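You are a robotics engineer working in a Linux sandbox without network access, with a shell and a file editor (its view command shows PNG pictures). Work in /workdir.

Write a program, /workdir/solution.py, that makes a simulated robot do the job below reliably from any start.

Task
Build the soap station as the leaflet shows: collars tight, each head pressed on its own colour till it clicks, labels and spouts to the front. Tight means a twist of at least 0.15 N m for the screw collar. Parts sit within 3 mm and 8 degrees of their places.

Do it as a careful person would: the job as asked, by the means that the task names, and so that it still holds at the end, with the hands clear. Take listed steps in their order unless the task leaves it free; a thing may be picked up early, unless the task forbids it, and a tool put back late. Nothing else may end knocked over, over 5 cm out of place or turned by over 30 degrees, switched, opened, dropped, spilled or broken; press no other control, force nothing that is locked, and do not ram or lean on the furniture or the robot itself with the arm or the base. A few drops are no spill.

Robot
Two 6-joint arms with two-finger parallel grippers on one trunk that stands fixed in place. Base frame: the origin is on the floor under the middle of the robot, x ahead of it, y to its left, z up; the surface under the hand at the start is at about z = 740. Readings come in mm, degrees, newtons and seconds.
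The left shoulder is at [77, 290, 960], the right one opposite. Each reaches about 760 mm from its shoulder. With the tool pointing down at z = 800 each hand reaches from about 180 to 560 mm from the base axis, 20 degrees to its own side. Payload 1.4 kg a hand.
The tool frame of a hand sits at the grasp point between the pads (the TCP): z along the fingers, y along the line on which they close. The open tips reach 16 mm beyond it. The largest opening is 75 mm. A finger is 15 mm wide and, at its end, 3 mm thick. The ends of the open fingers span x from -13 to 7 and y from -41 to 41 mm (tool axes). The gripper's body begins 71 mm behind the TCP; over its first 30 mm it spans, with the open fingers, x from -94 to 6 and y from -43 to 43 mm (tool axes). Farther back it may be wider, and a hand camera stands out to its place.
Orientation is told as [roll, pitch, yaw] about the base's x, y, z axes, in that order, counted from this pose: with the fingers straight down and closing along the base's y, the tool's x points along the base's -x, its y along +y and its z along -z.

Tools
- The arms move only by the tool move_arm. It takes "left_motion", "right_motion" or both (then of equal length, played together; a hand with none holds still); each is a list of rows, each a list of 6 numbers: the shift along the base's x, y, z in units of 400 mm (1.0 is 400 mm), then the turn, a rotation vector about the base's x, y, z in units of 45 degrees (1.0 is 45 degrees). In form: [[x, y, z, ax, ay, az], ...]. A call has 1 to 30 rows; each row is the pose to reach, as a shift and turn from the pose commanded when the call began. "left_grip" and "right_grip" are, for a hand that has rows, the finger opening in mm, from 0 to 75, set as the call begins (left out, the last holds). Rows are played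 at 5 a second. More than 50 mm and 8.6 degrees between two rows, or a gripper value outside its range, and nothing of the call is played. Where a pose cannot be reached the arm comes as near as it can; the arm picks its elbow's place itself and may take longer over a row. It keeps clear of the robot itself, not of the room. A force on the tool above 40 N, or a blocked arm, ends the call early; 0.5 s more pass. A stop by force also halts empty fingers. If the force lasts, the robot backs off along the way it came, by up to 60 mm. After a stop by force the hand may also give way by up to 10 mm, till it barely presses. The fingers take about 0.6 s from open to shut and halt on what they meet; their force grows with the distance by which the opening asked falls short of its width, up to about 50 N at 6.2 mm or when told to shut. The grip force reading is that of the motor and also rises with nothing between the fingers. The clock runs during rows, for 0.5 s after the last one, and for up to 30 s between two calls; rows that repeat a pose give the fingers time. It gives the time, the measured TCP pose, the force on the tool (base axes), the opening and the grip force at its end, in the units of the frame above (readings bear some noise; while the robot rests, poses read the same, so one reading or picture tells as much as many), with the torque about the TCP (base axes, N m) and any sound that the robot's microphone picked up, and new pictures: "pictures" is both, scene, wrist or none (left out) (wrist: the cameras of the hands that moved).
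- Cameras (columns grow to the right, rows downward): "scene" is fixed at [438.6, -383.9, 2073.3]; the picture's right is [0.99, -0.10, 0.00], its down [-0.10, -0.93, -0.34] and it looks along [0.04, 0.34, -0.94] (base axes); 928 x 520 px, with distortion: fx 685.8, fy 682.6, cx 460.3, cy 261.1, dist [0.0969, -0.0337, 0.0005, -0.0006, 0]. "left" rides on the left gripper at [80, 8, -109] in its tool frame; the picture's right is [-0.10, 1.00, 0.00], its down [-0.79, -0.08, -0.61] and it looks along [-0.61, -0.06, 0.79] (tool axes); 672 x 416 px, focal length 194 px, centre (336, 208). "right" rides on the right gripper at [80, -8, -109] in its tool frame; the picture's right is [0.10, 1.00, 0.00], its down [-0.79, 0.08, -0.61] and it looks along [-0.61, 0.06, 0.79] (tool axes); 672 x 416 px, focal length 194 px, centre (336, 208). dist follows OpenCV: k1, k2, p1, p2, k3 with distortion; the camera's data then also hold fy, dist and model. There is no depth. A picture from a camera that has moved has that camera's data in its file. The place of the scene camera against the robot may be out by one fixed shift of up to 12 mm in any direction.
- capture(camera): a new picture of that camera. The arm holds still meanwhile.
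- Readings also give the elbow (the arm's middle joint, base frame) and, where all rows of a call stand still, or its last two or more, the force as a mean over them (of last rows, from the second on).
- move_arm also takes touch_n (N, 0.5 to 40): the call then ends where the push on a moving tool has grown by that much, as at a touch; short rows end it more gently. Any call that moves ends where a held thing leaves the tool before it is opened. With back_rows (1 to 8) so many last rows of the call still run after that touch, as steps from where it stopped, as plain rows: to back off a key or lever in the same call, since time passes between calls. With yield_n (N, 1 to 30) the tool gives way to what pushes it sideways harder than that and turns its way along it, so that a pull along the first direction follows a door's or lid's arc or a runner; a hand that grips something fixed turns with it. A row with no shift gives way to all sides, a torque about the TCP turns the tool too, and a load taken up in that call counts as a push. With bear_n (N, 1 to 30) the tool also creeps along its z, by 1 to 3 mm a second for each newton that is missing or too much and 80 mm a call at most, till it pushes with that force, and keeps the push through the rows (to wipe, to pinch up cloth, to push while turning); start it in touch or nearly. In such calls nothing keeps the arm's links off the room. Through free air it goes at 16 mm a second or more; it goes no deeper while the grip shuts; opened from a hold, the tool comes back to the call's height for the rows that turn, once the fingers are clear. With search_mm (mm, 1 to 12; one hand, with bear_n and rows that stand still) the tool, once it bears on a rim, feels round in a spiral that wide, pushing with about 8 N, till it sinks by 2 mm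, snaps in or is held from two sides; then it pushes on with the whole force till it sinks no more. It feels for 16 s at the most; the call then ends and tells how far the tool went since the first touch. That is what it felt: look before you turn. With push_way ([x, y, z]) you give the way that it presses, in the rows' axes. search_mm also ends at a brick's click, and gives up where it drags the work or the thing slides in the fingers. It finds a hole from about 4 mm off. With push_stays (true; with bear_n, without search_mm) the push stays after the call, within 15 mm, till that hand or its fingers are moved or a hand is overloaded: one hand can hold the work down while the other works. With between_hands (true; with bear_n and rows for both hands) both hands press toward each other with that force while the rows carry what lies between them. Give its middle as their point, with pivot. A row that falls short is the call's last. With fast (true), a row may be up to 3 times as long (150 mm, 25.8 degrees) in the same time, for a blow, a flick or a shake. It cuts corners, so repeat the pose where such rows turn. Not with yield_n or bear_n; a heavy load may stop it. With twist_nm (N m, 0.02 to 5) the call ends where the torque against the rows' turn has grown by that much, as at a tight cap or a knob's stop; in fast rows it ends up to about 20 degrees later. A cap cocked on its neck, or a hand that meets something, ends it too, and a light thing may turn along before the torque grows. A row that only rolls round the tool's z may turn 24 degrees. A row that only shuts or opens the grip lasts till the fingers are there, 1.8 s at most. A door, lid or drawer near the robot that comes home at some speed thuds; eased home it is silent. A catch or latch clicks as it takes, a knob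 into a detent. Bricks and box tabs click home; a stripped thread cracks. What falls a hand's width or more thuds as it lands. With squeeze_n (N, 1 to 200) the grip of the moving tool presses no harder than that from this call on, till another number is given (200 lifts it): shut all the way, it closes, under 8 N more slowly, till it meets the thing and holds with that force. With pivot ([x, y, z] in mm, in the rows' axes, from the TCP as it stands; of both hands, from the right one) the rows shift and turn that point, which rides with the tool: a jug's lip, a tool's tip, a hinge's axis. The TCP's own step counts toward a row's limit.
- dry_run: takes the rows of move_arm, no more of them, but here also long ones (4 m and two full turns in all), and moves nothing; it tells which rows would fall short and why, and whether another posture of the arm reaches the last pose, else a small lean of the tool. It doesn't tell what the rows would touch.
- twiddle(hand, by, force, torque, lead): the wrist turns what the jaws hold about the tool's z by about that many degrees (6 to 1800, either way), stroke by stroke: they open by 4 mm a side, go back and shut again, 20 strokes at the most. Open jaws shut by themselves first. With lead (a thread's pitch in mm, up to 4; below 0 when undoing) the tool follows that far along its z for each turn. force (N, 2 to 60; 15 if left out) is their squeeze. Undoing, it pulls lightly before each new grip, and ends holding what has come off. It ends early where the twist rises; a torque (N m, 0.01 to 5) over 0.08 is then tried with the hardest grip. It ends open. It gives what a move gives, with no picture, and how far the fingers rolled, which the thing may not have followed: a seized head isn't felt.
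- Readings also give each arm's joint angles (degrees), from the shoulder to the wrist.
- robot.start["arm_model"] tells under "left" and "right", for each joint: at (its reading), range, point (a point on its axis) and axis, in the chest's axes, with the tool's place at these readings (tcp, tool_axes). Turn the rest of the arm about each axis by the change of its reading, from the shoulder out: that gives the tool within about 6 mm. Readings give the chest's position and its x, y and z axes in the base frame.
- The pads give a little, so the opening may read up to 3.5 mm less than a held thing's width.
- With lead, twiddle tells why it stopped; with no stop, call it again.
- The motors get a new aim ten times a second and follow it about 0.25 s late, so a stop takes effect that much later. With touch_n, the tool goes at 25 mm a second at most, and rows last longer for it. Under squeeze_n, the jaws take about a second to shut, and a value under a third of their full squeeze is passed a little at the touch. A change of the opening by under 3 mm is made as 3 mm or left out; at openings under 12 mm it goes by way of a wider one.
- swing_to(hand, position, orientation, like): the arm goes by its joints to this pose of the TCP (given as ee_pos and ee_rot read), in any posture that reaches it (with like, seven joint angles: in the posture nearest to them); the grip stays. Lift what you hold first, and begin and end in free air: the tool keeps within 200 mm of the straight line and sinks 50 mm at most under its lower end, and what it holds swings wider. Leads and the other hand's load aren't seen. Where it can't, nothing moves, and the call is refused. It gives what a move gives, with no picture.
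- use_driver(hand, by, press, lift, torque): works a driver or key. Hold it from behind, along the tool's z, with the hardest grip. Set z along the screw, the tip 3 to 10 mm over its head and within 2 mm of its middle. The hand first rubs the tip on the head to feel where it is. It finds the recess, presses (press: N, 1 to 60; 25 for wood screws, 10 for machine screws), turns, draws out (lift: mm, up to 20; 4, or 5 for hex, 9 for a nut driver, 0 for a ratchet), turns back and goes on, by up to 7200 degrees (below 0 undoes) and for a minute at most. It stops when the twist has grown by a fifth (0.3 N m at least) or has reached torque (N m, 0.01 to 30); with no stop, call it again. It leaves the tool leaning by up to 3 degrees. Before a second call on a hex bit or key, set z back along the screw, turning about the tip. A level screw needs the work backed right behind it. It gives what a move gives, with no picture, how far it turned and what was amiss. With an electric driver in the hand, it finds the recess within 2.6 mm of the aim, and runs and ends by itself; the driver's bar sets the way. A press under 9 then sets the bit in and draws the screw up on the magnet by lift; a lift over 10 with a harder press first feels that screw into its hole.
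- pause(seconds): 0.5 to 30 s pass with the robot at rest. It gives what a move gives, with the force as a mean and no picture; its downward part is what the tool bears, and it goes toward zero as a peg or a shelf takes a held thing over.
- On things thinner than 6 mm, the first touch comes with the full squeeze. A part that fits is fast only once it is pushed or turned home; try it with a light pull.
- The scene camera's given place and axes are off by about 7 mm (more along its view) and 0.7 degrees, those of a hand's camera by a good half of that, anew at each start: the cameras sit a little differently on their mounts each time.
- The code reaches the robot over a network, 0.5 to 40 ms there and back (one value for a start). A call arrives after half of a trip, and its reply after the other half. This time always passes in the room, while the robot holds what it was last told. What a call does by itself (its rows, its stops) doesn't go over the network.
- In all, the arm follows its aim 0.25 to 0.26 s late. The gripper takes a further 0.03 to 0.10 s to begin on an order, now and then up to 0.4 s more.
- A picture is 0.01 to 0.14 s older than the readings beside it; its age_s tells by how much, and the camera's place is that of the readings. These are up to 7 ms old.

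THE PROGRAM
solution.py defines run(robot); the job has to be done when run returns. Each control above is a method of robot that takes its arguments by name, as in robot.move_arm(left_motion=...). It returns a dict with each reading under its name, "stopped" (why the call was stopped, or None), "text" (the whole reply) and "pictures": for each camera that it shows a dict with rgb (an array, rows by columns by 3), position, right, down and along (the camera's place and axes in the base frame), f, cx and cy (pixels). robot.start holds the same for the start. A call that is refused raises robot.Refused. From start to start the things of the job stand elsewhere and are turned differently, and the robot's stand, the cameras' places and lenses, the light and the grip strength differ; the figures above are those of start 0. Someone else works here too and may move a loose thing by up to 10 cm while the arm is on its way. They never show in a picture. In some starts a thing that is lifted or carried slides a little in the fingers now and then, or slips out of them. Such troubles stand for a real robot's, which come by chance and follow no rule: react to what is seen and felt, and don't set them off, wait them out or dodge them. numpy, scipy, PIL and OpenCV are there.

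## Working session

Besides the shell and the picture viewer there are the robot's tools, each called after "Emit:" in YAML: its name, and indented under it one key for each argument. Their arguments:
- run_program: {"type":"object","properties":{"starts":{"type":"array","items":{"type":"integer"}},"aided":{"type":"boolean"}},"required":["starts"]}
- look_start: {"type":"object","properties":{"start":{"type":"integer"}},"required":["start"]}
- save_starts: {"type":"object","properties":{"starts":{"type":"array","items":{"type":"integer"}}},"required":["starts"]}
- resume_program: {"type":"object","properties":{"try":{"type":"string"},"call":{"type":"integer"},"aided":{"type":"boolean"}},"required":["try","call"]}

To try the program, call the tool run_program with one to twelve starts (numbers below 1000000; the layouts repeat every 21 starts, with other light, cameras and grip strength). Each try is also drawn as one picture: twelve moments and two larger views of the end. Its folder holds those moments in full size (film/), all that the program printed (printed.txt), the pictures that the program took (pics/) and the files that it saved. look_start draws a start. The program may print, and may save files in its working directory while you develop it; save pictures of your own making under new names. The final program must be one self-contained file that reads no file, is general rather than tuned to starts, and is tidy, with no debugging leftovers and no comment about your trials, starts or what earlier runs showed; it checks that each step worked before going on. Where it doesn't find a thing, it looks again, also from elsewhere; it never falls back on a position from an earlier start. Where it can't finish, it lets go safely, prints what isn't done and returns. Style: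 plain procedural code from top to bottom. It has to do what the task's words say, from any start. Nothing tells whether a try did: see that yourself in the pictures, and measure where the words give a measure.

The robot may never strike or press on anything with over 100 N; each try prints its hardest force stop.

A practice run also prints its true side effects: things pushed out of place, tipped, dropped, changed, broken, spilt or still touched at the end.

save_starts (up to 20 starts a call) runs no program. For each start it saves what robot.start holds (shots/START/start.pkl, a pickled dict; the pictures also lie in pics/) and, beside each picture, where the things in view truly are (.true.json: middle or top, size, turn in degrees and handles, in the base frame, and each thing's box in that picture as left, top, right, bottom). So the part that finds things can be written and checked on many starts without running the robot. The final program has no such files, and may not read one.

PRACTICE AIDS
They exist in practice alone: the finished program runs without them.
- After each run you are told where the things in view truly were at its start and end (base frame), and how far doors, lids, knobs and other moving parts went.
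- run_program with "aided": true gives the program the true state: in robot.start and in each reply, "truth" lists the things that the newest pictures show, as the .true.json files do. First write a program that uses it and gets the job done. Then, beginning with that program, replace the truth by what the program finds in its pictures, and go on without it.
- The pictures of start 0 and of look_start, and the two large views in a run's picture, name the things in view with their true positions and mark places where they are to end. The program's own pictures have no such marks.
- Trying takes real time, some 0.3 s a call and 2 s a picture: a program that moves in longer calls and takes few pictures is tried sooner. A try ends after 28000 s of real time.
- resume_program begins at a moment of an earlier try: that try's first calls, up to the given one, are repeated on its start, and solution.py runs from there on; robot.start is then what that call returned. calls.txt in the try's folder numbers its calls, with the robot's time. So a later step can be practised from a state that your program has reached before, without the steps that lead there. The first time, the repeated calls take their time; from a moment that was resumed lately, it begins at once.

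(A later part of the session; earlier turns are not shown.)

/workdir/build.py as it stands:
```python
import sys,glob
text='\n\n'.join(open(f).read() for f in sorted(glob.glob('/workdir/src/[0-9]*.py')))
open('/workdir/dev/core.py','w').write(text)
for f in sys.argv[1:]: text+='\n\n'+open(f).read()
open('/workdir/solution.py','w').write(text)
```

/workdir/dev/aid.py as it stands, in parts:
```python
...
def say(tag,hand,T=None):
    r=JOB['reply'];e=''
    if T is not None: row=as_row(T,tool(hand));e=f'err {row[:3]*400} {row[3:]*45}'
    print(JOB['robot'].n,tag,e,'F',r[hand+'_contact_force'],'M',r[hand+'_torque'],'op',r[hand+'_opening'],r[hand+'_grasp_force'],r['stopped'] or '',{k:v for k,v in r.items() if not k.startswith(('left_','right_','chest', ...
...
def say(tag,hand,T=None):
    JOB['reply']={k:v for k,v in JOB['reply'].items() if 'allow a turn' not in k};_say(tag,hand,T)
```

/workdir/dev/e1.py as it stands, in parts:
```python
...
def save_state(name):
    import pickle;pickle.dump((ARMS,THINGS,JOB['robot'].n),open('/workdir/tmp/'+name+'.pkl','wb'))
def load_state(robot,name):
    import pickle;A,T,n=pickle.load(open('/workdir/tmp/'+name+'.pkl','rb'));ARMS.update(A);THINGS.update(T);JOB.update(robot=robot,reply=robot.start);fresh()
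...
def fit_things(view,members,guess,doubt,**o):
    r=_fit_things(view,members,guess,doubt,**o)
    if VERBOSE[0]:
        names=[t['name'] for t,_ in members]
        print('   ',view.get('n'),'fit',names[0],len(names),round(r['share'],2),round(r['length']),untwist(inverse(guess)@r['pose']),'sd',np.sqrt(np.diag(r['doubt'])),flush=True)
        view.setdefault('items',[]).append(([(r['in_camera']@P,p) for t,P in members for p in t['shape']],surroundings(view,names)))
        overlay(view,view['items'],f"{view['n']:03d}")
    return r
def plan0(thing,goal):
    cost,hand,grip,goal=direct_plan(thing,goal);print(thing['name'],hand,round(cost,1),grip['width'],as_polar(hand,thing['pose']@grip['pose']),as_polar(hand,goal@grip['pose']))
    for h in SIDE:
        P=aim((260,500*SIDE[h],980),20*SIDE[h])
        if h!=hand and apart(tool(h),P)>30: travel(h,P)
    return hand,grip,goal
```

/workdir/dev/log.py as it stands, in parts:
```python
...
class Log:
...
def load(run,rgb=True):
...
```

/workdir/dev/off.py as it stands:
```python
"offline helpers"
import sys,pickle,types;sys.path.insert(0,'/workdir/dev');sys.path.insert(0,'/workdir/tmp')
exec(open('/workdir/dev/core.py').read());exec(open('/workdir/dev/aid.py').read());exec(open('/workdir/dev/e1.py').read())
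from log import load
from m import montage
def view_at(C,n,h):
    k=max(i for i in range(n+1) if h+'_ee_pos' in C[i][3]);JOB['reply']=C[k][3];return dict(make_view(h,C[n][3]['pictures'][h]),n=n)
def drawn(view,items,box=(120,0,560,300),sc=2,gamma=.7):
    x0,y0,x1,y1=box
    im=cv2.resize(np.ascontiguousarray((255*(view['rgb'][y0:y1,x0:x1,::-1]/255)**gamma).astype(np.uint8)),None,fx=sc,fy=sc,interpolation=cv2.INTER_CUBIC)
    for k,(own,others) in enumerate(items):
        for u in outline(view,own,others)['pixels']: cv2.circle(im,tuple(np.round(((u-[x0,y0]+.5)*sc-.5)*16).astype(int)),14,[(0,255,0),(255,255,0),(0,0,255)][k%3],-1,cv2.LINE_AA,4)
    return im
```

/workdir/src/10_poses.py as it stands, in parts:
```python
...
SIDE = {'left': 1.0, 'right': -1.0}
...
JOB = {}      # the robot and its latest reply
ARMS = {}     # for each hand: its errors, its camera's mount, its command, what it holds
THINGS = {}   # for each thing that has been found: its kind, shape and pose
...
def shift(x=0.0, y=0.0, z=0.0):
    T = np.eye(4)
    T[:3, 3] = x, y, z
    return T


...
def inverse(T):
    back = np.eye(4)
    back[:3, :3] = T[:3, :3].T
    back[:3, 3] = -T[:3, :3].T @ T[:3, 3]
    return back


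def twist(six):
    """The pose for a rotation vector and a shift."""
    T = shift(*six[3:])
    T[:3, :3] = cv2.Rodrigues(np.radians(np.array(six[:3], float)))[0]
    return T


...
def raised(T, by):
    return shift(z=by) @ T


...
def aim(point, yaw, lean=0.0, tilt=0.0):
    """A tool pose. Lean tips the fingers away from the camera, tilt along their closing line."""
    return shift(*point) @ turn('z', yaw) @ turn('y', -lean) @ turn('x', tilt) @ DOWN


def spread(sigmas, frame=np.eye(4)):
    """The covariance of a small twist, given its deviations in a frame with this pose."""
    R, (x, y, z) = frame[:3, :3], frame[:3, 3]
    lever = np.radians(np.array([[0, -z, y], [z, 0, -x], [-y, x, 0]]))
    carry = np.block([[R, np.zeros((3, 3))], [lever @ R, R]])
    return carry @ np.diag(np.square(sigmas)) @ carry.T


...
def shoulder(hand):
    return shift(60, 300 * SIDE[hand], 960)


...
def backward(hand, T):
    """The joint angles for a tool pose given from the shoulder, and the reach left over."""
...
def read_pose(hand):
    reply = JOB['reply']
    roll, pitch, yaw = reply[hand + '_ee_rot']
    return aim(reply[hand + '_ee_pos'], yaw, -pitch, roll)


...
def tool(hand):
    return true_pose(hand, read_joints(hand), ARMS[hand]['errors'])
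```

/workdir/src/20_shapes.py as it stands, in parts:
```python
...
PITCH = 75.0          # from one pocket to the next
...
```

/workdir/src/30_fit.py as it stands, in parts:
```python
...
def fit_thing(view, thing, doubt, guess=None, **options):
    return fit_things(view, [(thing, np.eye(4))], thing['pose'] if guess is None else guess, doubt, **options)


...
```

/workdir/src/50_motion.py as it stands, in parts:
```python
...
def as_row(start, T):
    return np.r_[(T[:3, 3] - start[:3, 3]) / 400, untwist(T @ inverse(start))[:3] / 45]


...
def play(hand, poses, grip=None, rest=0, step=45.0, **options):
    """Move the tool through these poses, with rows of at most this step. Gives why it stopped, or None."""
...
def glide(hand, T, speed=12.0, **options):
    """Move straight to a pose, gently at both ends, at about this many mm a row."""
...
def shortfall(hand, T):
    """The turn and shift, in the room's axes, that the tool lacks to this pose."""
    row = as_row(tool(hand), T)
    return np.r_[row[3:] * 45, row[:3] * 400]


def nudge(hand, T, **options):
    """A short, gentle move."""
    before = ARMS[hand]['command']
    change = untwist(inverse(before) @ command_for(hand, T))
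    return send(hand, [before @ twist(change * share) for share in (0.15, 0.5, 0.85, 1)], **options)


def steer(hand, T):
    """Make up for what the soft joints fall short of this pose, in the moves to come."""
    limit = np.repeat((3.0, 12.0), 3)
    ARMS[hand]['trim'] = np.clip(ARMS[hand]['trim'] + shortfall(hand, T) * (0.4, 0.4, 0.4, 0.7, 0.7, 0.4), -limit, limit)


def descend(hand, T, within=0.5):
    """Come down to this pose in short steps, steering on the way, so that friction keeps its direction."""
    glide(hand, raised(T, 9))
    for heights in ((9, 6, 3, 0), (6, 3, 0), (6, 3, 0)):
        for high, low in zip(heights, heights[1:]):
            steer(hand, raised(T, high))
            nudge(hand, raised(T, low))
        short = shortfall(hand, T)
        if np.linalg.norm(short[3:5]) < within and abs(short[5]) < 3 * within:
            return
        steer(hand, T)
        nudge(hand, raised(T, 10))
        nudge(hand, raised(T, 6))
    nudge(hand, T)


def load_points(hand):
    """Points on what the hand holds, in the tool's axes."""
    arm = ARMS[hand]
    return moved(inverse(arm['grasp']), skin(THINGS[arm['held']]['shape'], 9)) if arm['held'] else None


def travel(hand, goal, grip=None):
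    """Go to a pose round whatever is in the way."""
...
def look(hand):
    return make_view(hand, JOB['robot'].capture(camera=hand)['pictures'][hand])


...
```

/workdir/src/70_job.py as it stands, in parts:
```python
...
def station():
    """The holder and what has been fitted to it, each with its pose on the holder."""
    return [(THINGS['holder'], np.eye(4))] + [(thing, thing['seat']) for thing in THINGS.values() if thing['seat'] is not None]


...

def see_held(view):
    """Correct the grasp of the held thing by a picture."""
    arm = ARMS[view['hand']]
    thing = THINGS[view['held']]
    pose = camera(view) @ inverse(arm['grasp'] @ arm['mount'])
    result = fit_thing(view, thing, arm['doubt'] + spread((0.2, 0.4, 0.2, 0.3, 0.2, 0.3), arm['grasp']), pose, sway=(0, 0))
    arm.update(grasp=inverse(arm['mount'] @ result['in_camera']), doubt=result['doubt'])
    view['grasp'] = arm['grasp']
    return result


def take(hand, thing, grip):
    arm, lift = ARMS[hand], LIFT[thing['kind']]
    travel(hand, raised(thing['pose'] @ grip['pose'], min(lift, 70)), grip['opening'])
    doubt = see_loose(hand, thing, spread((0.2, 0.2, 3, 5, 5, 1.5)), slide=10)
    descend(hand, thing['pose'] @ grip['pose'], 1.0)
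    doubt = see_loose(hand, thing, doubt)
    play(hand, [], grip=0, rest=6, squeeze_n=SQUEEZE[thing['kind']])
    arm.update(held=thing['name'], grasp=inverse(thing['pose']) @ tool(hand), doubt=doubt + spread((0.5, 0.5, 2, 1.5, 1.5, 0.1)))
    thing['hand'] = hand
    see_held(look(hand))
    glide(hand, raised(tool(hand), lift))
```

```bash
cd /workdir; head -42 runs/012_start4/printed.txt | cut -c1-150; ls runs/012_start4/ov; cd dev; python m.py ../tmp/a.png 2 .8 $(ls ../runs/012_start4/ov/*.jpg | sed -n '4,6p;10,11p')
```

```text
bar left 5.4 42 [-22.3 525.8 765.5 -58.7  20.    0. ] [-31.7 389.1 855.5 -60.8  20.    0. ]
    2 fit bar 1 0.48 213 [-0.  -0.3  0.1  2.1 -3.2  1.2] sd [0.2 0.1 0.1 0.3 0.1 0.3]
4   nudge err [-1.6  1.1 -3.2] [ 0.1  0.2 -0.2] F [6.5, -2.5, -1.0] M [0.03, 0.01, -0.01] op 57.7 0.1  
5   nudge err [-2.  -0.  -1.7] [0.1 0.  0.1] F [6.2, -1.0, -1.0] M [0.02, 0.03, 0.03] op 57.7 0.1  
6   nudge err [ 1.  -1.9  2.5] [-0.2 -0.4  0.1] F [-7.4, 2.0, 1.2] M [0.0, 0.02, -0.04] op 57.7 0.1  
7   nudge err [ 0.8 -0.2 -2.3] [-0.1 -0.   0.2] F [5.9, -2.3, -0.9] M [0.02, -0.03, 0.02] op 57.7 0.1  
8   nudge err [-0.1  0.4 -0.1] [-0.1  0.2  0.3] F [-2.4, 1.1, 0.5] M [0.02, 0.0, 0.01] op 57.7 0.0  
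9   nudge err [ 1.6 -0.   2.6] [-0.1 -0.1  0.3] F [-4.7, 1.6, 0.8] M [0.02, 0.01, 0.04] op 57.7 0.1  
10   nudge err [-1.8  0.5 -1.6] [-0.1  0.2  0.2] F [1.9, 0.1, -0.1] M [0.06, 0.03, 0.03] op 57.7 0.1  
11   nudge err [ 1.5 -0.5 -2.2] [-0.1 -0.1  0.3] F [1.2, -1.2, -1.0] M [0.02, -0.01, 0.01] op 57.7 0.1  
12   nudge err [ 0.2  0.1 -0.2] [-0.1  0.1  0.2] F [0.5, 0.3, -0.2] M [0.01, 0.01, 0.04] op 57.7 0.0  
13   nudge err [ 0.6 -0.6  0.3] [-0.1  0.1 -0. ] F [1.7, -0.3, 0.4] M [0.03, 0.02, 0.04] op 57.7 0.0  
14   nudge err [-0.7 -0.1 -0.4] [ 0.   0.3 -0.1] F [-4.9, 2.3, 1.3] M [0.0, 0.01, 0.03] op 57.7 0.1  
    15 fit bar 1 0.53 206 [ 0.1 -0.1  0.1 -1.1  1.  -0.5] sd [0.2 0.1 0.1 0.1 0.1 0.2]
    17 fit bar 1 0.49 171 [-0.3 -0.  -0.   0.6 -2.   0.9] sd [0.4 0.1 0.1 0.1 0.1 0.1]
18 taken  F [-0.4, 0.3, -3.4] M [-0.03, -0.05, 0.0] op 41.5 52.3  
19 hover err [-3.3 -0.5  1.4] [ 0.1  0.5 -0.1] F [4.9, -2.6, -0.2] M [0.0, 0.01, -0.05] op 41.5 52.1  
    20 fit bar 1 0.78 160 [ 0.3 -0.1 -0.   0.   0.   0.3] sd [0.3 0.1 0.1 0.1 0.1 0.1]
    20 fit holder 4 0.46 180 [ 0.3  0.  -0.7  0.8  1.5 -2.6] sd [0.1 0.1 0.1 0.4 0.1 0.3]
    20 fit purple bottle 1 0.38 37 [-0.1 -0.   0.1  0.1 -0.2  0. ] sd [0.2 0.2 0.7 0.4 0.5 0.1]
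    20 fit orange bottle 1 0.5 73 [-0.2 -0.4  1.   0.  -0.6 -0. ] sd [0.2 0.2 0.7 0.4 0.4 0.1]
    20 fit teal bottle 1 0.58 11 [ 0.   0.   0.3  0.3 -0.2  0. ] sd [0.3 0.3 0.9 0.9 0.5 0.1]
21 hover err [-1.9  0.9  0.2] [ 0.2 -0.2  0.5] F [-5.9, 2.1, -1.7] M [0.0, -0.05, 0.03] op 41.5 52.0  
    22 fit bar 1 0.68 166 [ 0.   0.  -0.   0.  -0.  -0.1] sd [0.2 0.1 0.1 0.1 0.1 0.1]
    22 fit holder 4 0.42 191 [ 0.   0.3  0.  -1.9 -0.8  1.2] sd [0.1 0.1 0.1 0.2 0.1 0.2]
    22 fit purple bottle 1 0.61 52 [-0.2 -0.   0.2  0.  -0.3  0. ] sd [0.2 0.2 0.6 0.5 0.3 0.1]
    22 fit orange bottle 1 0.5 55 [-0.1 -0.6  0.3 -0.5  0.4 -0. ] sd [0.2 0.2 0.8 0.5 0.4 0.1]
    22 fit teal bottle 1 0.22 6 [ 0.1  0.   0.1  0.  -0.8  0. ] sd [0.3 0.3 1.  1.  0.7 0.1]
25   nudge err [-0.4 -0.   0.6] [-0.   0.3 -0. ] F [-2.9, 2.1, 0.0] M [0.01, 0.05, -0.02] op 41.5 52.2  
26   nudge err [-0.4  0.1  0.8] [-0.1  0.2  0. ] F [1.2, -0.2, -0.3] M [0.0, 0.03, 0.01] op 41.5 51.8  
27   nudge err [-0.2  0.  -0. ] [ 0.  -0.1 -0.1] F [0.6, -0.5, -0.5] M [0.02, 0.02, -0.01] op 41.5 52.1  
28   nudge err [0.1 1.2 0.8] [ 0.  -0.1  0. ] F [-0.4, 0.2, -0.8] M [0.01, 0.06, 0.03] op 41.5 51.6  
29   nudge err [0.6 1.1 0.5] [ 0.  -0.2  0.1] F [-0.1, 0.4, 1.4] M [-0.03, 0.04, -0.05] op 41.5 52.3  
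30   nudge err [ 1.  -0.1  0.7] [-0.1 -0.4  0. ] F [0.8, -1.2, 0.6] M [-0.03, 0.05, -0.01] op 41.5 52.2  
31   nudge err [1.4 0.7 0.6] [ 0.  -0.3  0.3] F [-1.4, 0.9, -0.6] M [0.01, 0.05, 0.03] op 41.5 51.9  
32   nudge err [ 0.9 -0.2  2.2] [ 0.1 -0.   0.2] F [-0.4, -0.4, 1.5] M [0.02, 0.09, 0.0] op 41.5 52.2  
33 open err [ 1.7 -0.5  7.1] [ 0.  -0.4  0.2] F [-0.4, 0.2, 1.5] M [0.04, 0.04, -0.01] op 51.5 0.0  
    35 fit holder 4 0.38 223 [ 0.3 -0.3 -0.1  1.8  0.2  0.4] sd [0.1 0.1 0.1 0.3 0.2 0.3]
    35 fit bar 1 0.64 127 [-0.3 -0.3  0.4 -0.5  1.2  1.4] sd [0.8 0.2 0.1 0.6 0.2 0.7]
insert 1 right 16.8 13 [ 20.5 491.6 863.5   2.5  30.    0. ] [ 44.3 452.9 893.  -16.8  30.    0. ]
    38 fit insert 1 1 0.83 27 [ 0.  -0.  -0.  -0.4 -4.7 -0.7] sd [0.2 0.2 2.9 0.3 1.5 1.4]
40   nudge err [-0.5 -0.3 -1.3] [0.1 0.2 0.3] F [-4.5, -2.1, -1.1] M [-0.02, 0.05, -0.04] op 29.4 0.0  
002.jpg
015.jpg
017.jpg
020.jpg
022.jpg
035.jpg
038.jpg
043.jpg
045.jpg
048.jpg
051.jpg
```

View /workdir/tmp/a.png

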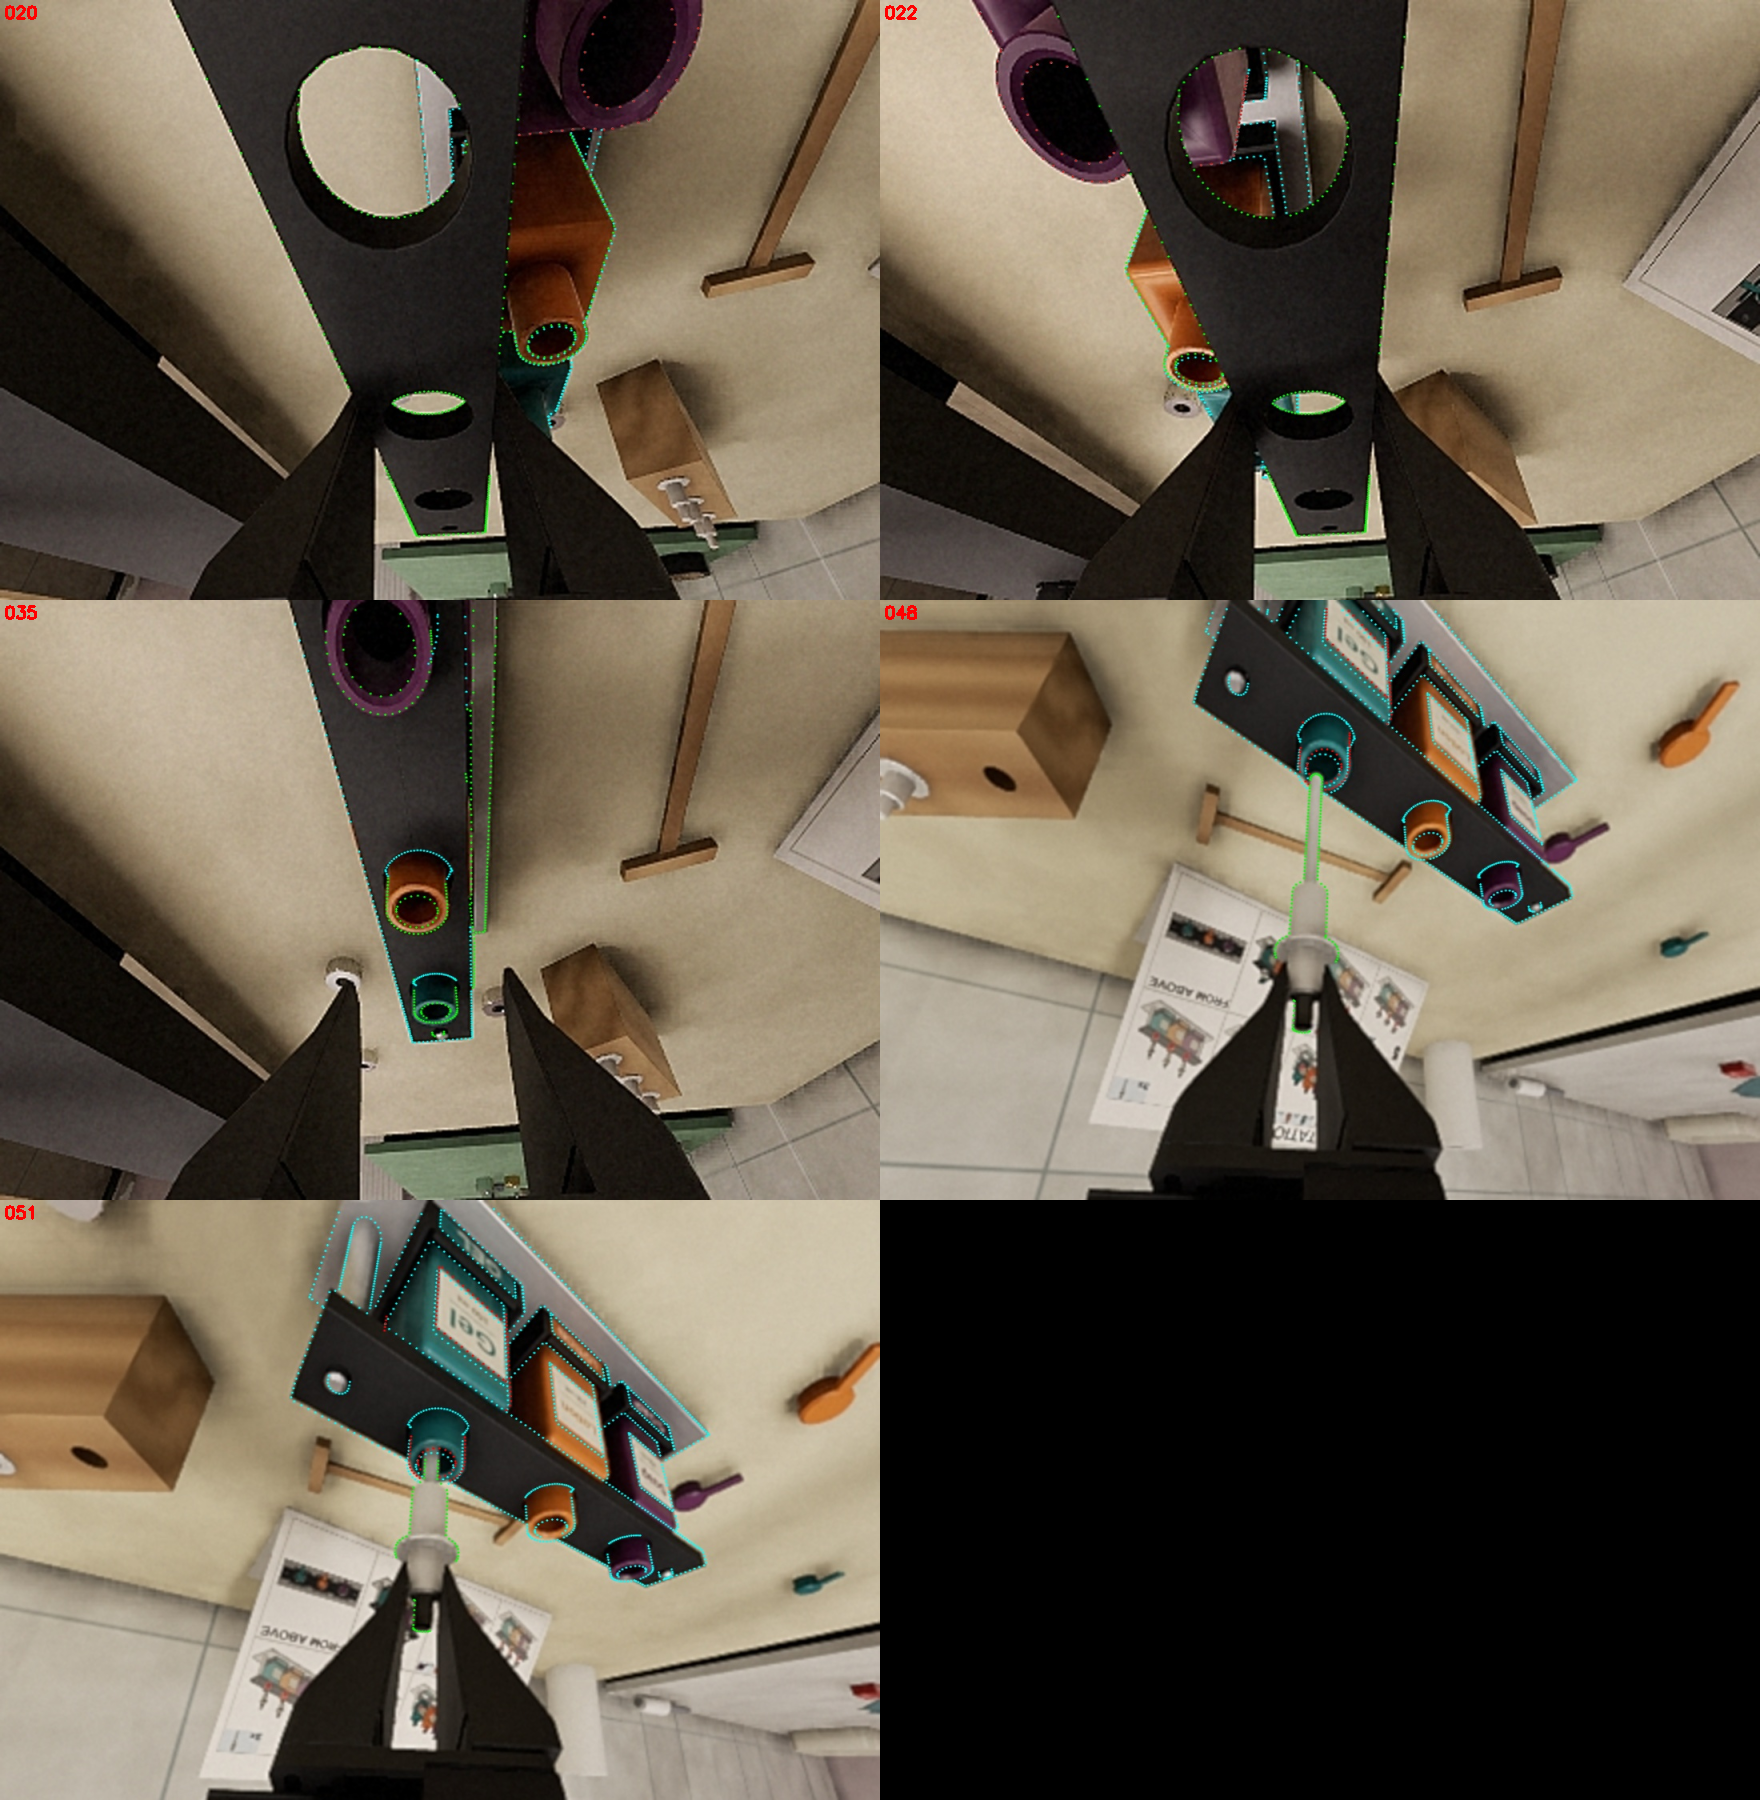

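```bash
cd /workdir; cat > tmp/f2.py <<'E'
exec(open('/workdir/dev/off.py').read())
np.set_printoptions(precision=2,suppress=True,linewidth=170,sign=' ',floatmode='fixed')
A,T,n=pickle.load(open('tmp/s4b.pkl','rb'))
cmd={h:A[h]['command'] for h in A}
C=load('runs/012_start4',False);last={}
for n,name,kw,r in C:
    for h in SIDE:
        if h+'_ee_pos' not in r: continue
        JOB['reply']=r;P=read_pose(h)
        Q=lambda T:backward(h,inverse(shoulder(h))@T)[0]
        if h+'_motion' in kw:
            row=np.array(kw[h+'_motion'][-1]);c=cmd[h]
            new=shift(*(c[:3,3]+row[:3]*400))@twist(np.r_[row[3:]*45,0,0,0])@shift(*-c[:3,3])@c
            print(n,len(kw[h+'_motion']),'dcmd',(Q(new)-Q(c))[:4],'dact',(Q(P)-Q(last[h]))[:4],'lag',(Q(new)-Q(P)),round(r['time_s']-t,2))
            cmd[h]=new
        last[h]=P
    t=r.get('time_s',0) or t
E
python tmp/f2.py
```

```text
1 11 dcmd [-21.18  24.01 -23.58  -4.67] dact [-21.18  24.34 -24.76  -4.00] lag [ 0.04 -0.28  0.50 -0.17 -0.18  0.04] 3.6
3 5 dcmd [ 0.31  1.02  6.04 -7.35] dact [ 0.25  1.10  5.01 -6.09] lag [ 0.10 -0.35  1.53 -1.43 -0.39  0.33] 1.6
4 4 dcmd [ 0.11 -0.01  1.05 -1.16] dact [ 0.08 -0.14  2.52 -2.30] lag [ 0.14 -0.22  0.06 -0.29 -0.13  0.49] 1.3
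5 4 dcmd [ 0.03  0.43 -0.44 -0.13] dact [ 0.13 -0.22  0.82 -0.96] lag [ 0.04  0.44 -1.20  0.53 -0.21  0.11] 1.3
6 4 dcmd [-0.06  0.63 -0.70  0.09] dact [ 0.05  0.42 -1.06  0.17] lag [-0.07  0.65 -0.83  0.45 -0.18 -0.00] 1.3
7 4 dcmd [-0.11 -0.81 -0.51  1.54] dact [-0.20 -0.16 -0.93  1.47] lag [ 0.01 -0.00 -0.42  0.52 -0.09 -0.13] 1.3
8 4 dcmd [ 0.00  0.30  0.34 -0.64] dact [-0.03  0.08  0.25 -0.11] lag [ 0.05  0.22 -0.33 -0.00 -0.08 -0.13] 1.4
9 4 dcmd [ 0.04  0.21  0.28 -0.53] dact [-0.01  0.20 -0.30 -0.19] lag [ 0.10  0.23  0.25 -0.34 -0.09 -0.19] 1.3
10 4 dcmd [ 0.06  0.06  0.81 -0.80] dact [ 0.07 -0.16  1.98 -1.51] lag [ 0.08  0.45 -0.91  0.37 -0.00 -0.22] 1.3
11 4 dcmd [-0.01 -0.44 -1.62  2.02] dact [-0.02  0.02 -2.20  1.87] lag [ 0.09  0.00 -0.32  0.52 -0.03 -0.38] 1.3
12 4 dcmd [ 0.00  0.30  0.34 -0.64] dact [-0.01 -0.02  0.49 -0.23] lag [ 0.11  0.32 -0.47  0.10 -0.01 -0.30] 1.3
13 4 dcmd [ 0.02  0.16  0.37 -0.54] dact [ 0.05  0.45 -0.32 -0.09] lag [ 0.08  0.02  0.22 -0.34  0.05 -0.21] 1.3
14 4 dcmd [-0.01  0.01  0.71 -0.74] dact [ 0.00  0.11  0.63 -0.51] lag [ 0.06 -0.07  0.30 -0.58  0.10 -0.16] 1.4
16 6 dcmd [ 0.00  0.00  0.00  0.00] dact [ 0.06 -0.02  0.41 -0.64] lag [ 0.00 -0.05 -0.11  0.06  0.07 -0.29] 1.9
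18 6 dcmd [ 0.03 -2.65 -4.76  7.47] dact [ 0.05 -2.54 -4.60  7.42] lag [-0.02 -0.17 -0.27  0.12 -0.09 -0.22] 1.8
19 9 dcmd [ 11.56 -46.24  56.65 -10.44] dact [ 11.82 -46.60  56.27  -9.60] lag [-0.28  0.19  0.11 -0.73  0.14 -0.26] 2.5
21 9 dcmd [ -5.40  16.40 -23.15   8.80] dact [ -5.54  15.94 -22.05   7.47] lag [-0.14  0.66 -0.99  0.61 -0.39 -0.58] 2.7
23 6 dcmd [ 2.43 -8.51 12.58 -4.76] dact [ 2.25 -7.85 12.03 -4.21] lag [ 0.04  0.00 -0.44  0.05  0.14  0.07] 2.0
24 3 dcmd [ 0.00  0.11  0.31 -0.42] dact [ 0.04 -0.03  0.22 -0.25] lag [ 0.01  0.15 -0.35 -0.12  0.23  0.02] 1.1
25 4 dcmd [-0.02  0.36  0.12 -0.61] dact [-0.04  0.42 -0.19 -0.31] lag [ 0.03  0.09 -0.04 -0.41  0.27  0.02] 1.3
26 4 dcmd [ 0.02  0.15  0.55 -0.79] dact [-0.03  0.03  0.62 -0.79] lag [ 0.08  0.20 -0.11 -0.42  0.40  0.02] 1.3
27 4 dcmd [ 0.04  0.22  0.47 -0.73] dact [ 0.14  0.11  0.73 -1.01] lag [-0.02  0.31 -0.37 -0.14  0.19  0.04] 1.3
28 4 dcmd [ 0.01  0.31  0.72 -1.04] dact [-0.16  0.20  0.69 -0.88] lag [ 0.15  0.42 -0.34 -0.30  0.20  0.12] 1.3
29 4 dcmd [ 0.01  0.33  0.70 -1.04] dact [-0.00  0.37  0.73 -1.22] lag [ 0.16  0.38 -0.37 -0.12  0.14 -0.00] 1.3
30 4 dcmd [ 0.01  0.35  0.68 -1.03] dact [ 0.13  0.37  0.62 -1.20] lag [ 0.03  0.36 -0.32  0.05  0.15  0.01] 1.4
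31 4 dcmd [ 0.01  0.37  0.66 -1.03] dact [-0.10  0.43  0.57 -0.92] lag [ 0.14  0.30 -0.23 -0.05  0.07 -0.15] 1.3
32 4 dcmd [ 0.01  0.39  0.63 -1.02] dact [ 0.13  0.52  0.02 -0.25] lag [ 0.02  0.17  0.38 -0.82  0.10 -0.18] 1.3
33 3 dcmd [ 0.00  0.00  0.00  0.00] dact [ 0.01 -0.07  0.40 -0.72] lag [ 0.00  0.24 -0.02 -0.10  0.02 -0.22] 1.1
34 8 dcmd [-0.11 -3.55 -9.86 13.45] dact [-0.09 -3.31 -9.70 12.92] lag [-0.01 -0.01 -0.18  0.43  0.08 -0.17] 2.1
36 19 dcmd [-70.99 -12.16   3.63  17.95] dact [-70.86 -11.88   3.10  18.37] lag [-0.14 -0.30  0.35  0.01  0.32  0.31] 8.9
37 17 dcmd [ 62.21  21.63 -17.23 -35.18] dact [ 61.77  20.92 -16.08 -35.38] lag [ 0.21  0.63 -0.94  0.23  0.41  0.43] 4.0
39 8 dcmd [  0.06   1.70  11.62 -13.33] dact [  0.10   2.02  10.51 -12.63] lag [ 0.17  0.31  0.17 -0.47  0.33  0.25] 2.1
40 4 dcmd [ 0.10  0.37  0.38 -0.75] dact [ 0.08  0.63  0.62 -1.05] lag [ 0.19  0.05 -0.07 -0.17  0.49  0.40] 1.4
41 4 dcmd [ 0.05  0.21  0.28 -0.56] dact [ 0.10  0.15  0.06 -0.41] lag [ 0.14  0.11  0.14 -0.32  0.63  0.52] 1.3
42 4 dcmd [-0.02  0.17  0.50 -0.67] dact [ 0.20  0.14  0.53 -0.68] lag [-0.07  0.14  0.11 -0.31  0.11  0.19] 1.3
44 6 dcmd [ 0.00  0.00  0.00  0.00] dact [-0.05  0.15 -0.15  0.00] lag [-0.03 -0.01  0.27 -0.31  0.08  0.14] 2.6
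46 12 dcmd [ -0.10  -3.55 -19.35  22.89] dact [ -0.25  -3.41 -19.44  22.45] lag [ 0.12 -0.15  0.36  0.14  0.27  0.07] 2.9
47 7 dcmd [25.25 -7.94  4.37  4.68] dact [25.09 -8.04  5.18  4.19] lag [ 0.28 -0.06 -0.46  0.63  0.20  0.41] 2.0
49 3 dcmd [ 0.25 -0.87  1.11 -0.72] dact [ 0.39 -0.74  0.73  0.06] lag [ 0.14 -0.18 -0.07 -0.16  0.21  0.27] 1.3
50 7 dcmd [  0.23   0.18  13.17 -13.32] dact [  0.27   0.04  13.05 -13.08] lag [ 0.10 -0.04  0.04 -0.40  0.23  0.16] 1.9
52 3 dcmd [ 0.24  0.05  0.77 -0.75] dact [ 0.30  0.02  0.51 -0.58] lag [ 0.04 -0.01  0.31 -0.57  0.22  0.27] 1.3
53 4 dcmd [ 0.03  0.15  0.59 -0.86] dact [ 0.00  0.22  0.52 -0.65] lag [ 0.07 -0.08  0.38 -0.78  0.35  0.35] 1.4
54 4 dcmd [ 0.03  0.11  0.60 -0.86] dact [ 0.16  0.05  0.67 -0.97] lag [-0.06 -0.02  0.31 -0.66 -0.05  0.21] 1.3
55 4 dcmd [-0.03  0.09  0.61 -0.73] dact [-0.01  0.21  0.45 -0.74] lag [-0.08 -0.14  0.47 -0.66 -0.22  0.16] 1.3
56 4 dcmd [-0.06 -0.48 -1.61  2.07] dact [ 0.03 -0.05 -1.71  1.63] lag [-0.17 -0.57  0.57 -0.22 -0.31  0.12] 1.3
57 4 dcmd [ 0.02  0.14  0.73 -0.86] dact [-0.04 -0.08  1.00 -0.49] lag [-0.12 -0.36  0.30 -0.58 -0.29  0.17] 1.3
58 4 dcmd [-0.02  0.03  0.47 -0.63] dact [-0.17 -0.23  0.94 -1.09] lag [ 0.03 -0.09 -0.18 -0.13  0.04  0.13] 1.3
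59 4 dcmd [ 0.06  0.18  0.29 -0.44] dact [-0.02  0.04  0.13 -0.30] lag [ 0.11  0.05 -0.02 -0.28  0.20  0.17] 1.4
60 4 dcmd [ 0.02  0.21  0.86 -1.06] dact [ 0.01  0.19  0.66 -0.94] lag [ 0.12  0.07  0.18 -0.40  0.16  0.20] 1.3
61 4 dcmd [ 0.02  0.23  0.84 -1.06] dact [ 0.09  0.27  0.68 -0.93] lag [ 0.05  0.02  0.34 -0.52  0.13  0.14] 1.3
62 4 dcmd [ 0.02  0.25  0.81 -1.05] dact [ 0.02  0.53  0.43 -1.14] lag [ 0.05 -0.26  0.73 -0.43  0.06  0.18] 1.3
63 4 dcmd [ 0.03  0.38  1.10 -1.47] dact [ 0.03  0.26  1.35 -1.48] lag [ 0.05 -0.14  0.47 -0.42 -0.00  0.16] 1.3
64 4 dcmd [ 0.03  0.41  1.05 -1.46] dact [ 0.08  0.39  1.05 -1.45] lag [ 0.00 -0.12  0.47 -0.43  0.02  0.20] 1.3
65 4 dcmd [ 0.02  0.32  0.72 -1.04] dact [ 0.05  0.04  1.25 -1.50] lag [-0.02  0.16 -0.06  0.03  0.04  0.23] 1.4
```

```bash
cd /workdir; cat > tmp/f3.py <<'E'
exec(open('/workdir/dev/off.py').read())
np.set_printoptions(precision=2,suppress=True,linewidth=170,sign=' ',floatmode='fixed')
def eye_of(p):
    e=shift(*p['position']);e[:3,:3]=Rotation.from_matrix(np.array([p['right'],p['down'],p['along']]).T).as_matrix();return e
C0=load('runs/009_start4',False);JOB['reply']=C0[0][3]
M={h:inverse(read_pose(h))@eye_of(C0[0][3]['pictures'][h]) for h in SIDE}
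print(C0[0][3]['pictures']['left'])
C=load('runs/012_start4',False)
for n,name,kw,r in C:
    if 'left_ee_pos' in r or 'right_ee_pos' in r: JOB['reply']=r
    if name=='capture':
        h=kw['camera'];p=r['pictures'][h];d=as_row(read_pose(h),eye_of(p)@inverse(M[h]))
        print(n,h,d[:3]*400,d[3:]*45,p.get('age_s'))
print(r.keys(),C[2][3])
print(C[4][3])
E
python tmp/f3.py
```

```text
{'position': array([  236.50,   243.40,  1075.80]), 'right': array([ 0.11,  0.99, -0.01]), 'down': array([ 0.79, -0.08,  0.61]), 'along': array([ 0.61, -0.07, -0.79]), 'f': 194.2, 'cx': 336.0, 'cy': 208.0, 'age_s': 0.017}
2 left [ 0.75 -0.78  0.11] [-0.09  0.00 -0.03] 0.018
15 left [ 0.56 -0.88  0.01] [-0.02 -0.00  0.01] 0.034
17 left [ 0.49 -0.89 -0.00] [-0.03  0.02 -0.06] 0.046
20 left [ 0.45 -0.96  0.18] [-0.09  0.04 -0.05] 0.021
22 left [ 0.66 -0.90 -0.23] [-0.07  0.05 -0.08] 0.02
35 left [ 0.50 -1.15 -0.14] [-0.02  0.03 -0.01] 0.016
38 right [ 0.37  0.16 -0.13] [-0.01  0.05 -0.02] 0.039
43 right [-0.11 -0.01  0.03] [-0.03  0.04  0.04] 0.023
45 right [ 0.44 -0.03 -0.17] [ 0.02  0.02  0.01] 0.035
48 right [ 0.06 -0.01 -0.21] [ 0.03 -0.01  0.08] 0.026
51 right [-0.07 -0.06  0.32] [ 0.01  0.03  0.03] 0.035
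dict_keys(['stopped', 'text', 'time_s', 'left_ee_pos', 'left_ee_rot', 'left_contact_force', 'left_torque', 'left_opening', 'left_grasp_force', 'left_joint angles', 'left_elbow', 'right_ee_pos', 'right_ee_rot', 'right_contact_force', 'right_torque', 'right_opening', 'right_grasp_force', 'right_joint angles', 'right_elbow', "right joints allow a turn about the tool's z of", 'chest position', 'chest axes', 'pictures']) {'stopped': None, 'text': 'taken', 'taken': '', 'pictures': {'left': {'position': array([ 541.40,  208.50,  884.40]), 'right': array([ 1.00,  0.05,  0.04]), 'down': array([-0.01, -0.54,  0.84]), 'along': array([ 0.06, -0.84, -0.54]), 'f': 194.2, 'cx': 336.0, 'cy': 208.0, 'age_s': 0.018}}}
{'stopped': None, 'text': "time_s: 155.0\nleft_ee_pos: [544.3, 95.2, 767.8]\nleft_ee_rot: [0.1, -19.7, -82.0]\nleft_contact_force: [6.5, -2.5, -1.0]\nleft_torque: [0.03, 0.01, -0.01]\nleft_opening: 57.7\nleft_grasp_force: 0.1\nleft_joint angles: [21.6, 65.2, 0.0, 52.1, 52.6, 73.1, -58.9]\nleft_elbow: [301.1, 205.1, 1070.9]\nright_ee_pos: [260.7, -500.8, 980.5]\nright_ee_rot: [-0.4, 0.1, -19.7]\nright_contact_force: [-0.4, -1.1, -0.4]\nright_torque: [0.0, 0.01, 0.03]\nright_opening: 75.0\nright_grasp_force: 0.0\nright_joint angles: [-41.5, 11.3, 0.0, 92.1, 76.6, 90.4, -21.8]\nright_elbow: [114.0, -346.8, 1218.9]\nleft joints allow a turn about the tool's z of: [60.0, -180.0]\nchest position: [0.1, -0.2, 959.9]\nchest axes: [[1.0, 0.0, 0.0], [0.0, 1.0, 0.0], [0.0, 0.0, 1.0]]", 'time_s': 155.0, 'left_ee_pos': [544.3, 95.2, 767.8], 'left_ee_rot': [0.1, -19.7, -82.0], 'left_contact_force': [6.5, -2.5, -1.0], 'left_torque': [0.03, 0.01, -0.01], 'left_opening': 57.7, 'left_grasp_force': 0.1, 'left_joint angles': [21.6, 65.2, 0.0, 52.1, 52.6, 73.1, -58.9], 'left_elbow': [301.1, 205.1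, 1070.9], 'right_ee_pos': [260.7, -500.8, 980.5], 'right_ee_rot': [-0.4, 0.1, -19.7], 'right_contact_force': [-0.4, -1.1, -0.4], 'right_torque': [0.0, 0.01, 0.03], 'right_opening': 75.0, 'right_grasp_force': 0.0, 'right_joint angles': [-41.5, 11.3, 0.0, 92.1, 76.6, 90.4, -21.8], 'right_elbow': [114.0, -346.8, 1218.9], "left joints allow a turn about the tool's z of": [60.0, -180.0], 'chest position': [0.1, -0.2, 959.9], 'chest axes': [[1.0, 0.0, 0.0], [0.0, 1.0, 0.0], [0.0, 0.0, 1.0]], 'pictures': {}}
```

```bash
cd /workdir; tail -1 runs/012_start4/calls.txt; cat > dev/e2.py <<'E'
def run(robot):
    robot=Log(robot);load_state(robot,'s4d');H=THINGS['holder']['pose'];hand='right';arm=ARMS[hand]
    thing=THINGS['insert 1'];thing.update(hand=None,pose=tool(hand)@inverse(arm['grasp']));thing['seat']=H@np.eye(4);thing['seat']=shift(75.6,-.8,130);thing['pose']=H@thing['seat']
    play(hand,[],grip=26,rest=3);arm.update(held=None,grasp=None)
    T=raised(tool(hand),60);glide(hand,T)
    def watch(tag,T,n=4):
        out=[-shortfall(hand,T)[3:]]
        for k in range(n): JOB['reply']=robot.pause(seconds=.5);out.append(-shortfall(hand,T)[3:])
        print(tag,*out,flush=True)
    watch('up',T)
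    for hand,T in(('right',aim((520,-330,860),-10,20)),('left',aim((560,150,900),-80,20))):
        if hand=='left': travel('right',aim((260,-500,980),-20))
        travel(hand,T);watch('travel',T)
        for speed in (12,5):
            glide(hand,raised(T,-36),speed);watch(f'down {speed}',raised(T,-36))
            glide(hand,T,speed);watch(f'up {speed}',T)
        for k in(3,6,9): nudge(hand,raised(T,-k));watch('nudge',raised(T,-k),2)
    print('calls',robot.n)
E
python build.py dev/aid.py dev/e1.py dev/e2.py
```

```text
171 242.1 s move_arm
```

Emit:
resume_program:
  try: "runs/012_start4"
  call: 171

```text
start 4: the program ran to its end; ended at 336 s after 75 calls; force stops 0; side effects: none; picture: runs/013_start4/film.png
truly, at the start (base frame, mm): soap station holder middle [395.0, 94.0, 799.0], turned -92.0 degrees; locking bar middle [547.0, 98.0, 757.0], turned -81.0 degrees; soap bottle middle [538.0, 466.0, 799.0], turned 133.0 degrees; pump insert middle [524.0, -126.0, 808.0], turned -57.0 degrees; lotion bottle middle [527.0, 282.0, 799.0], turned -61.0 degrees; pump insert middle [557.0, -177.0, 808.0], turned -57.0 degrees; gel bottle middle [474.0, 374.0, 799.0], turned -7.0 degrees; pump insert middle [589.0, -227.0, 808.0], turned -57.0 degrees; screw collar middle [295.0, -79.0, 749.0], turned 115.0 degrees; pump head middle [390.0, 293.0, 749.0], turned -96.0 degrees; screw collar middle [441.0, -153.0, 749.0], turned -5.0 degrees; pump head middle [293.0, 258.0, 749.0], turned -52.0 degrees; screw collar middle [264.0, -256.0, 749.0], turned 72.0 degrees; pump head middle [395.0, 569.0, 749.0], turned -65.0 degrees; bar rest middle [547.0, 98.0, 746.0], turned -81.0 degrees; pump holder middle [557.0, -177.0, 790.0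], turned -57.0 degrees
truly, at the end (base frame, mm): soap station holder middle [395.0, 94.0, 799.0], turned -92.0 degrees; locking bar middle [395.0, 95.0, 848.0], turned -93.0 degrees; soap bottle middle [399.0, 169.0, 811.0], turned -93.0 degrees; pump insert middle [391.0, 20.0, 838.0], turned -52.0 degrees; lotion bottle middle [394.0, 94.0, 811.0], turned -92.0 degrees; pump insert middle [557.0, -177.0, 808.0], turned -57.0 degrees; gel bottle middle [391.0, 20.0, 811.0], turned -92.0 degrees; pump insert middle [589.0, -227.0, 808.0], turned -57.0 degrees; screw collar middle [295.0, -79.0, 749.0], turned 115.0 degrees; pump head middle [390.0, 293.0, 749.0], turned -96.0 degrees; screw collar middle [441.0, -153.0, 749.0], turned -5.0 degrees; pump head middle [293.0, 258.0, 749.0], turned -52.0 degrees; screw collar middle [264.0, -256.0, 749.0], turned 72.0 degrees; pump head middle [395.0, 569.0, 749.0], turned -65.0 degrees; bar rest middle [547.0, 98.0, 746.0], turned -81.0 degrees; soap station leaflet middle [751.0, 193.0, 873.0], turned -94.0 degrees
up [0.3 1.1 0. ] [ 0.3  1.  -0.1] [ 0.3  1.  -0.1] [ 0.3  1.  -0.1] [ 0.2  1.  -0.1]
travel [-1.4 -0.7 -1.5] [-1.5 -0.8 -1.5] [-1.5 -0.8 -1.4] [-1.5 -0.8 -1.5] [-1.5 -0.8 -1.5]
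down 12 [-0.4  0.6  1.9] [-0.5  0.6  1.8] [-0.4  0.5  0.7] [-0.4  0.6  0.7] [-0.4  0.6  0.6]
up 12 [ 0.8 -0.5 -2.4] [ 0.9 -0.5 -2.4] [ 1.  -0.5 -2.3] [ 1.  -0.5 -2.2] [ 1.1 -0.5 -2.1]
down 5 [-0.4  0.6  1.2] [-0.4  0.6  1.1] [-0.5  0.6  1.1] [-0.5  0.6  1. ] [-0.5  0.6  1. ]
up 5 [-0.5  0.1 -2.3] [-0.4  0.1 -2.2] [-0.4  0.1 -2.1] [-0.3  0.1 -1.9] [-0.3  0.1 -1.9]
nudge [-0.3 -0.   0.6] [-0.3 -0.   0.6] [-0.4 -0.   0.6]
nudge [-1.7 -0.3  1.2] [-1.7 -0.3  1.2] [-1.7 -0.3  1.1]
nudge [-1.6  0.2  0.6] [-1.7  0.2  0.5] [-1.7  0.2  0.5]
travel [-2.6  1.7 -0.6] [-2.3  1.1 -0.2] [-2.3  1.1 -0.2] [-2.3  1.1 -0.2] [-2.2  1.2 -0.3]
down 12 [-1.3  1.4 -0.4] [-1.3  1.3 -0.2] [-1.3  1.3 -0.2] [-1.3  1.3 -0.1] [-1.3  1.3 -0.1]
up 12 [-3.9  1.4 -0.5] [-3.9  1.4 -0.5] [-3.9  1.4 -0.5] [-3.9  1.4 -0.5] [-3.8  1.5 -0.5]
down 5 [-1.9  0.3 -2. ] [-2.   0.3 -2.1] [-2.   0.3 -2.1] [-2.   0.3 -2. ] [-2.   0.3 -2. ]
up 5 [-6.1  2.  -4. ] [-6.1  2.  -4. ] [-6.1  2.  -4. ] [-6.1  2.  -4. ] [-6.1  2.  -3.9]
nudge [-2.9  1.7  0.2] [-2.9  1.7  0.2] [-2.9  1.7  0.2]
nudge [-3.1  1.8 -0.3] [-2.8  1.7  0.1] [-2.8  1.7  0.1]
nudge [-1.5  1.1  0.4] [-1.5  1.1  0.3] [-1.6  1.1  0.3]
calls 75
```

```bash
cd /workdir
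python - <<'E'
s=open('/workdir/src/70_job.py').read()
s=s.replace("arm['doubt'] + spread((0.2, 0.4, 0.2, 0.3, 0.2, 0.3), arm['grasp'])","doubt").replace("def see_held(view):","def see_held(view, doubt):")
s=s.replace("arm.update(grasp=inverse(arm['mount'] @ result['in_camera']), doubt=result['doubt'])\n    view['grasp'] = arm['grasp']","view['grasp'] = arm['grasp'] = inverse(arm['mount'] @ result['in_camera'])")
s=s.replace(", doubt=doubt + spread((0.5, 0.5, 2, 1.5, 1.5, 0.1)))",")").replace("see_held(look(hand))","see_held(look(hand), spread((0.5, 0.5, 2, 1.5, 1.5, 0.1)))")
open('/workdir/src/70_job.py','w').write(s)
s=open('/workdir/src/50_motion.py').read()
a=s.index('def descend(');b=s.index('def load_points')
s=s[:a]+'''def descend(hand, T, start=12):
    """Come down to this pose in short, even steps, steering on the way, so that friction keeps its direction."""
    glide(hand, raised(T, start + 3), 8)
    nudge(hand, raised(T, start))
    for height in range(start, 0, -3):
        steer(hand, raised(T, height))
        nudge(hand, raised(T, height - 3))


'''+s[b:]
s=s.replace("(0.4, 0.4, 0.4, 0.7, 0.7, 0.4), -limit","(0.3, 0.3, 0.3, 0.5, 0.5, 0.3), -limit")
open('/workdir/src/50_motion.py','w').write(s)
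s=open('/workdir/src/70_job.py').read()
s=s.replace("descend(hand, thing['pose'] @ grip['pose'], 1.0)","descend(hand, thing['pose'] @ grip['pose'], 9)")
open('/workdir/src/70_job.py','w').write(s)
E
cat > dev/e2.py <<'E'
_nudge=nudge
def nudge(hand,T,**o):
    r=_nudge(hand,T,**o);say('  nudge',hand,T);return r
def run(robot):
    robot=Log(robot);load_state(robot,'s4d');H=THINGS['holder']['pose'];hand='right';arm=ARMS[hand]
    thing=THINGS['insert 1'];thing.update(hand=None);thing['seat']=shift(75.3,-.5,130);thing['pose']=H@thing['seat']
    play(hand,[],grip=26,rest=3);arm.update(held=None,grasp=None)
    T=raised(tool(hand),60);glide(hand,T)
    thing=THINGS['collar 2'];hand,grip,goal=plan0(thing,H@shift(PITCH,0,125));arm=ARMS[hand];seat=inverse(H)@goal;seat[2,3]=0
    take(hand,thing,grip);say('taken',hand)
    doubt=spread((.3,.3,.5,2,2,1.5));S=H
    T=raised(S@seat@arm['grasp'],180);travel(hand,T)
    v=look(hand);see_held(v,spread((.2,.5,.2,.3,.2,.3),arm['grasp']));r=fit_things(v,station(),S,doubt);S,doubt=r['pose'],r['doubt']
    t=THINGS['insert 1'];r=fit_thing(v,t,spread((.3,.3,1,1,1,.1)),S@t['seat'],sway=(0,0))
    top=(inverse(S)@r['pose']@shift(z=18))[:3,3];seat[:2,3]=top[:2];print(top)
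    T=S@seat@arm['grasp'];descend(hand,raised(T,150))
    for up in range(147,110,-3):
        nudge(hand,raised(T,up))
        if shortfall(hand,raised(T,up))[5]<-4.5: break
    v=look(hand);r=fit_things(v,station(),S,doubt);see_held(v,spread((1,1,1,1,1,1)))
    arm['axis']=S@seat;arm['up']=up
    save_state('s4e');print('calls',robot.n)
E
python build.py dev/aid.py dev/e1.py dev/e2.py
```

```text
(no output)
```

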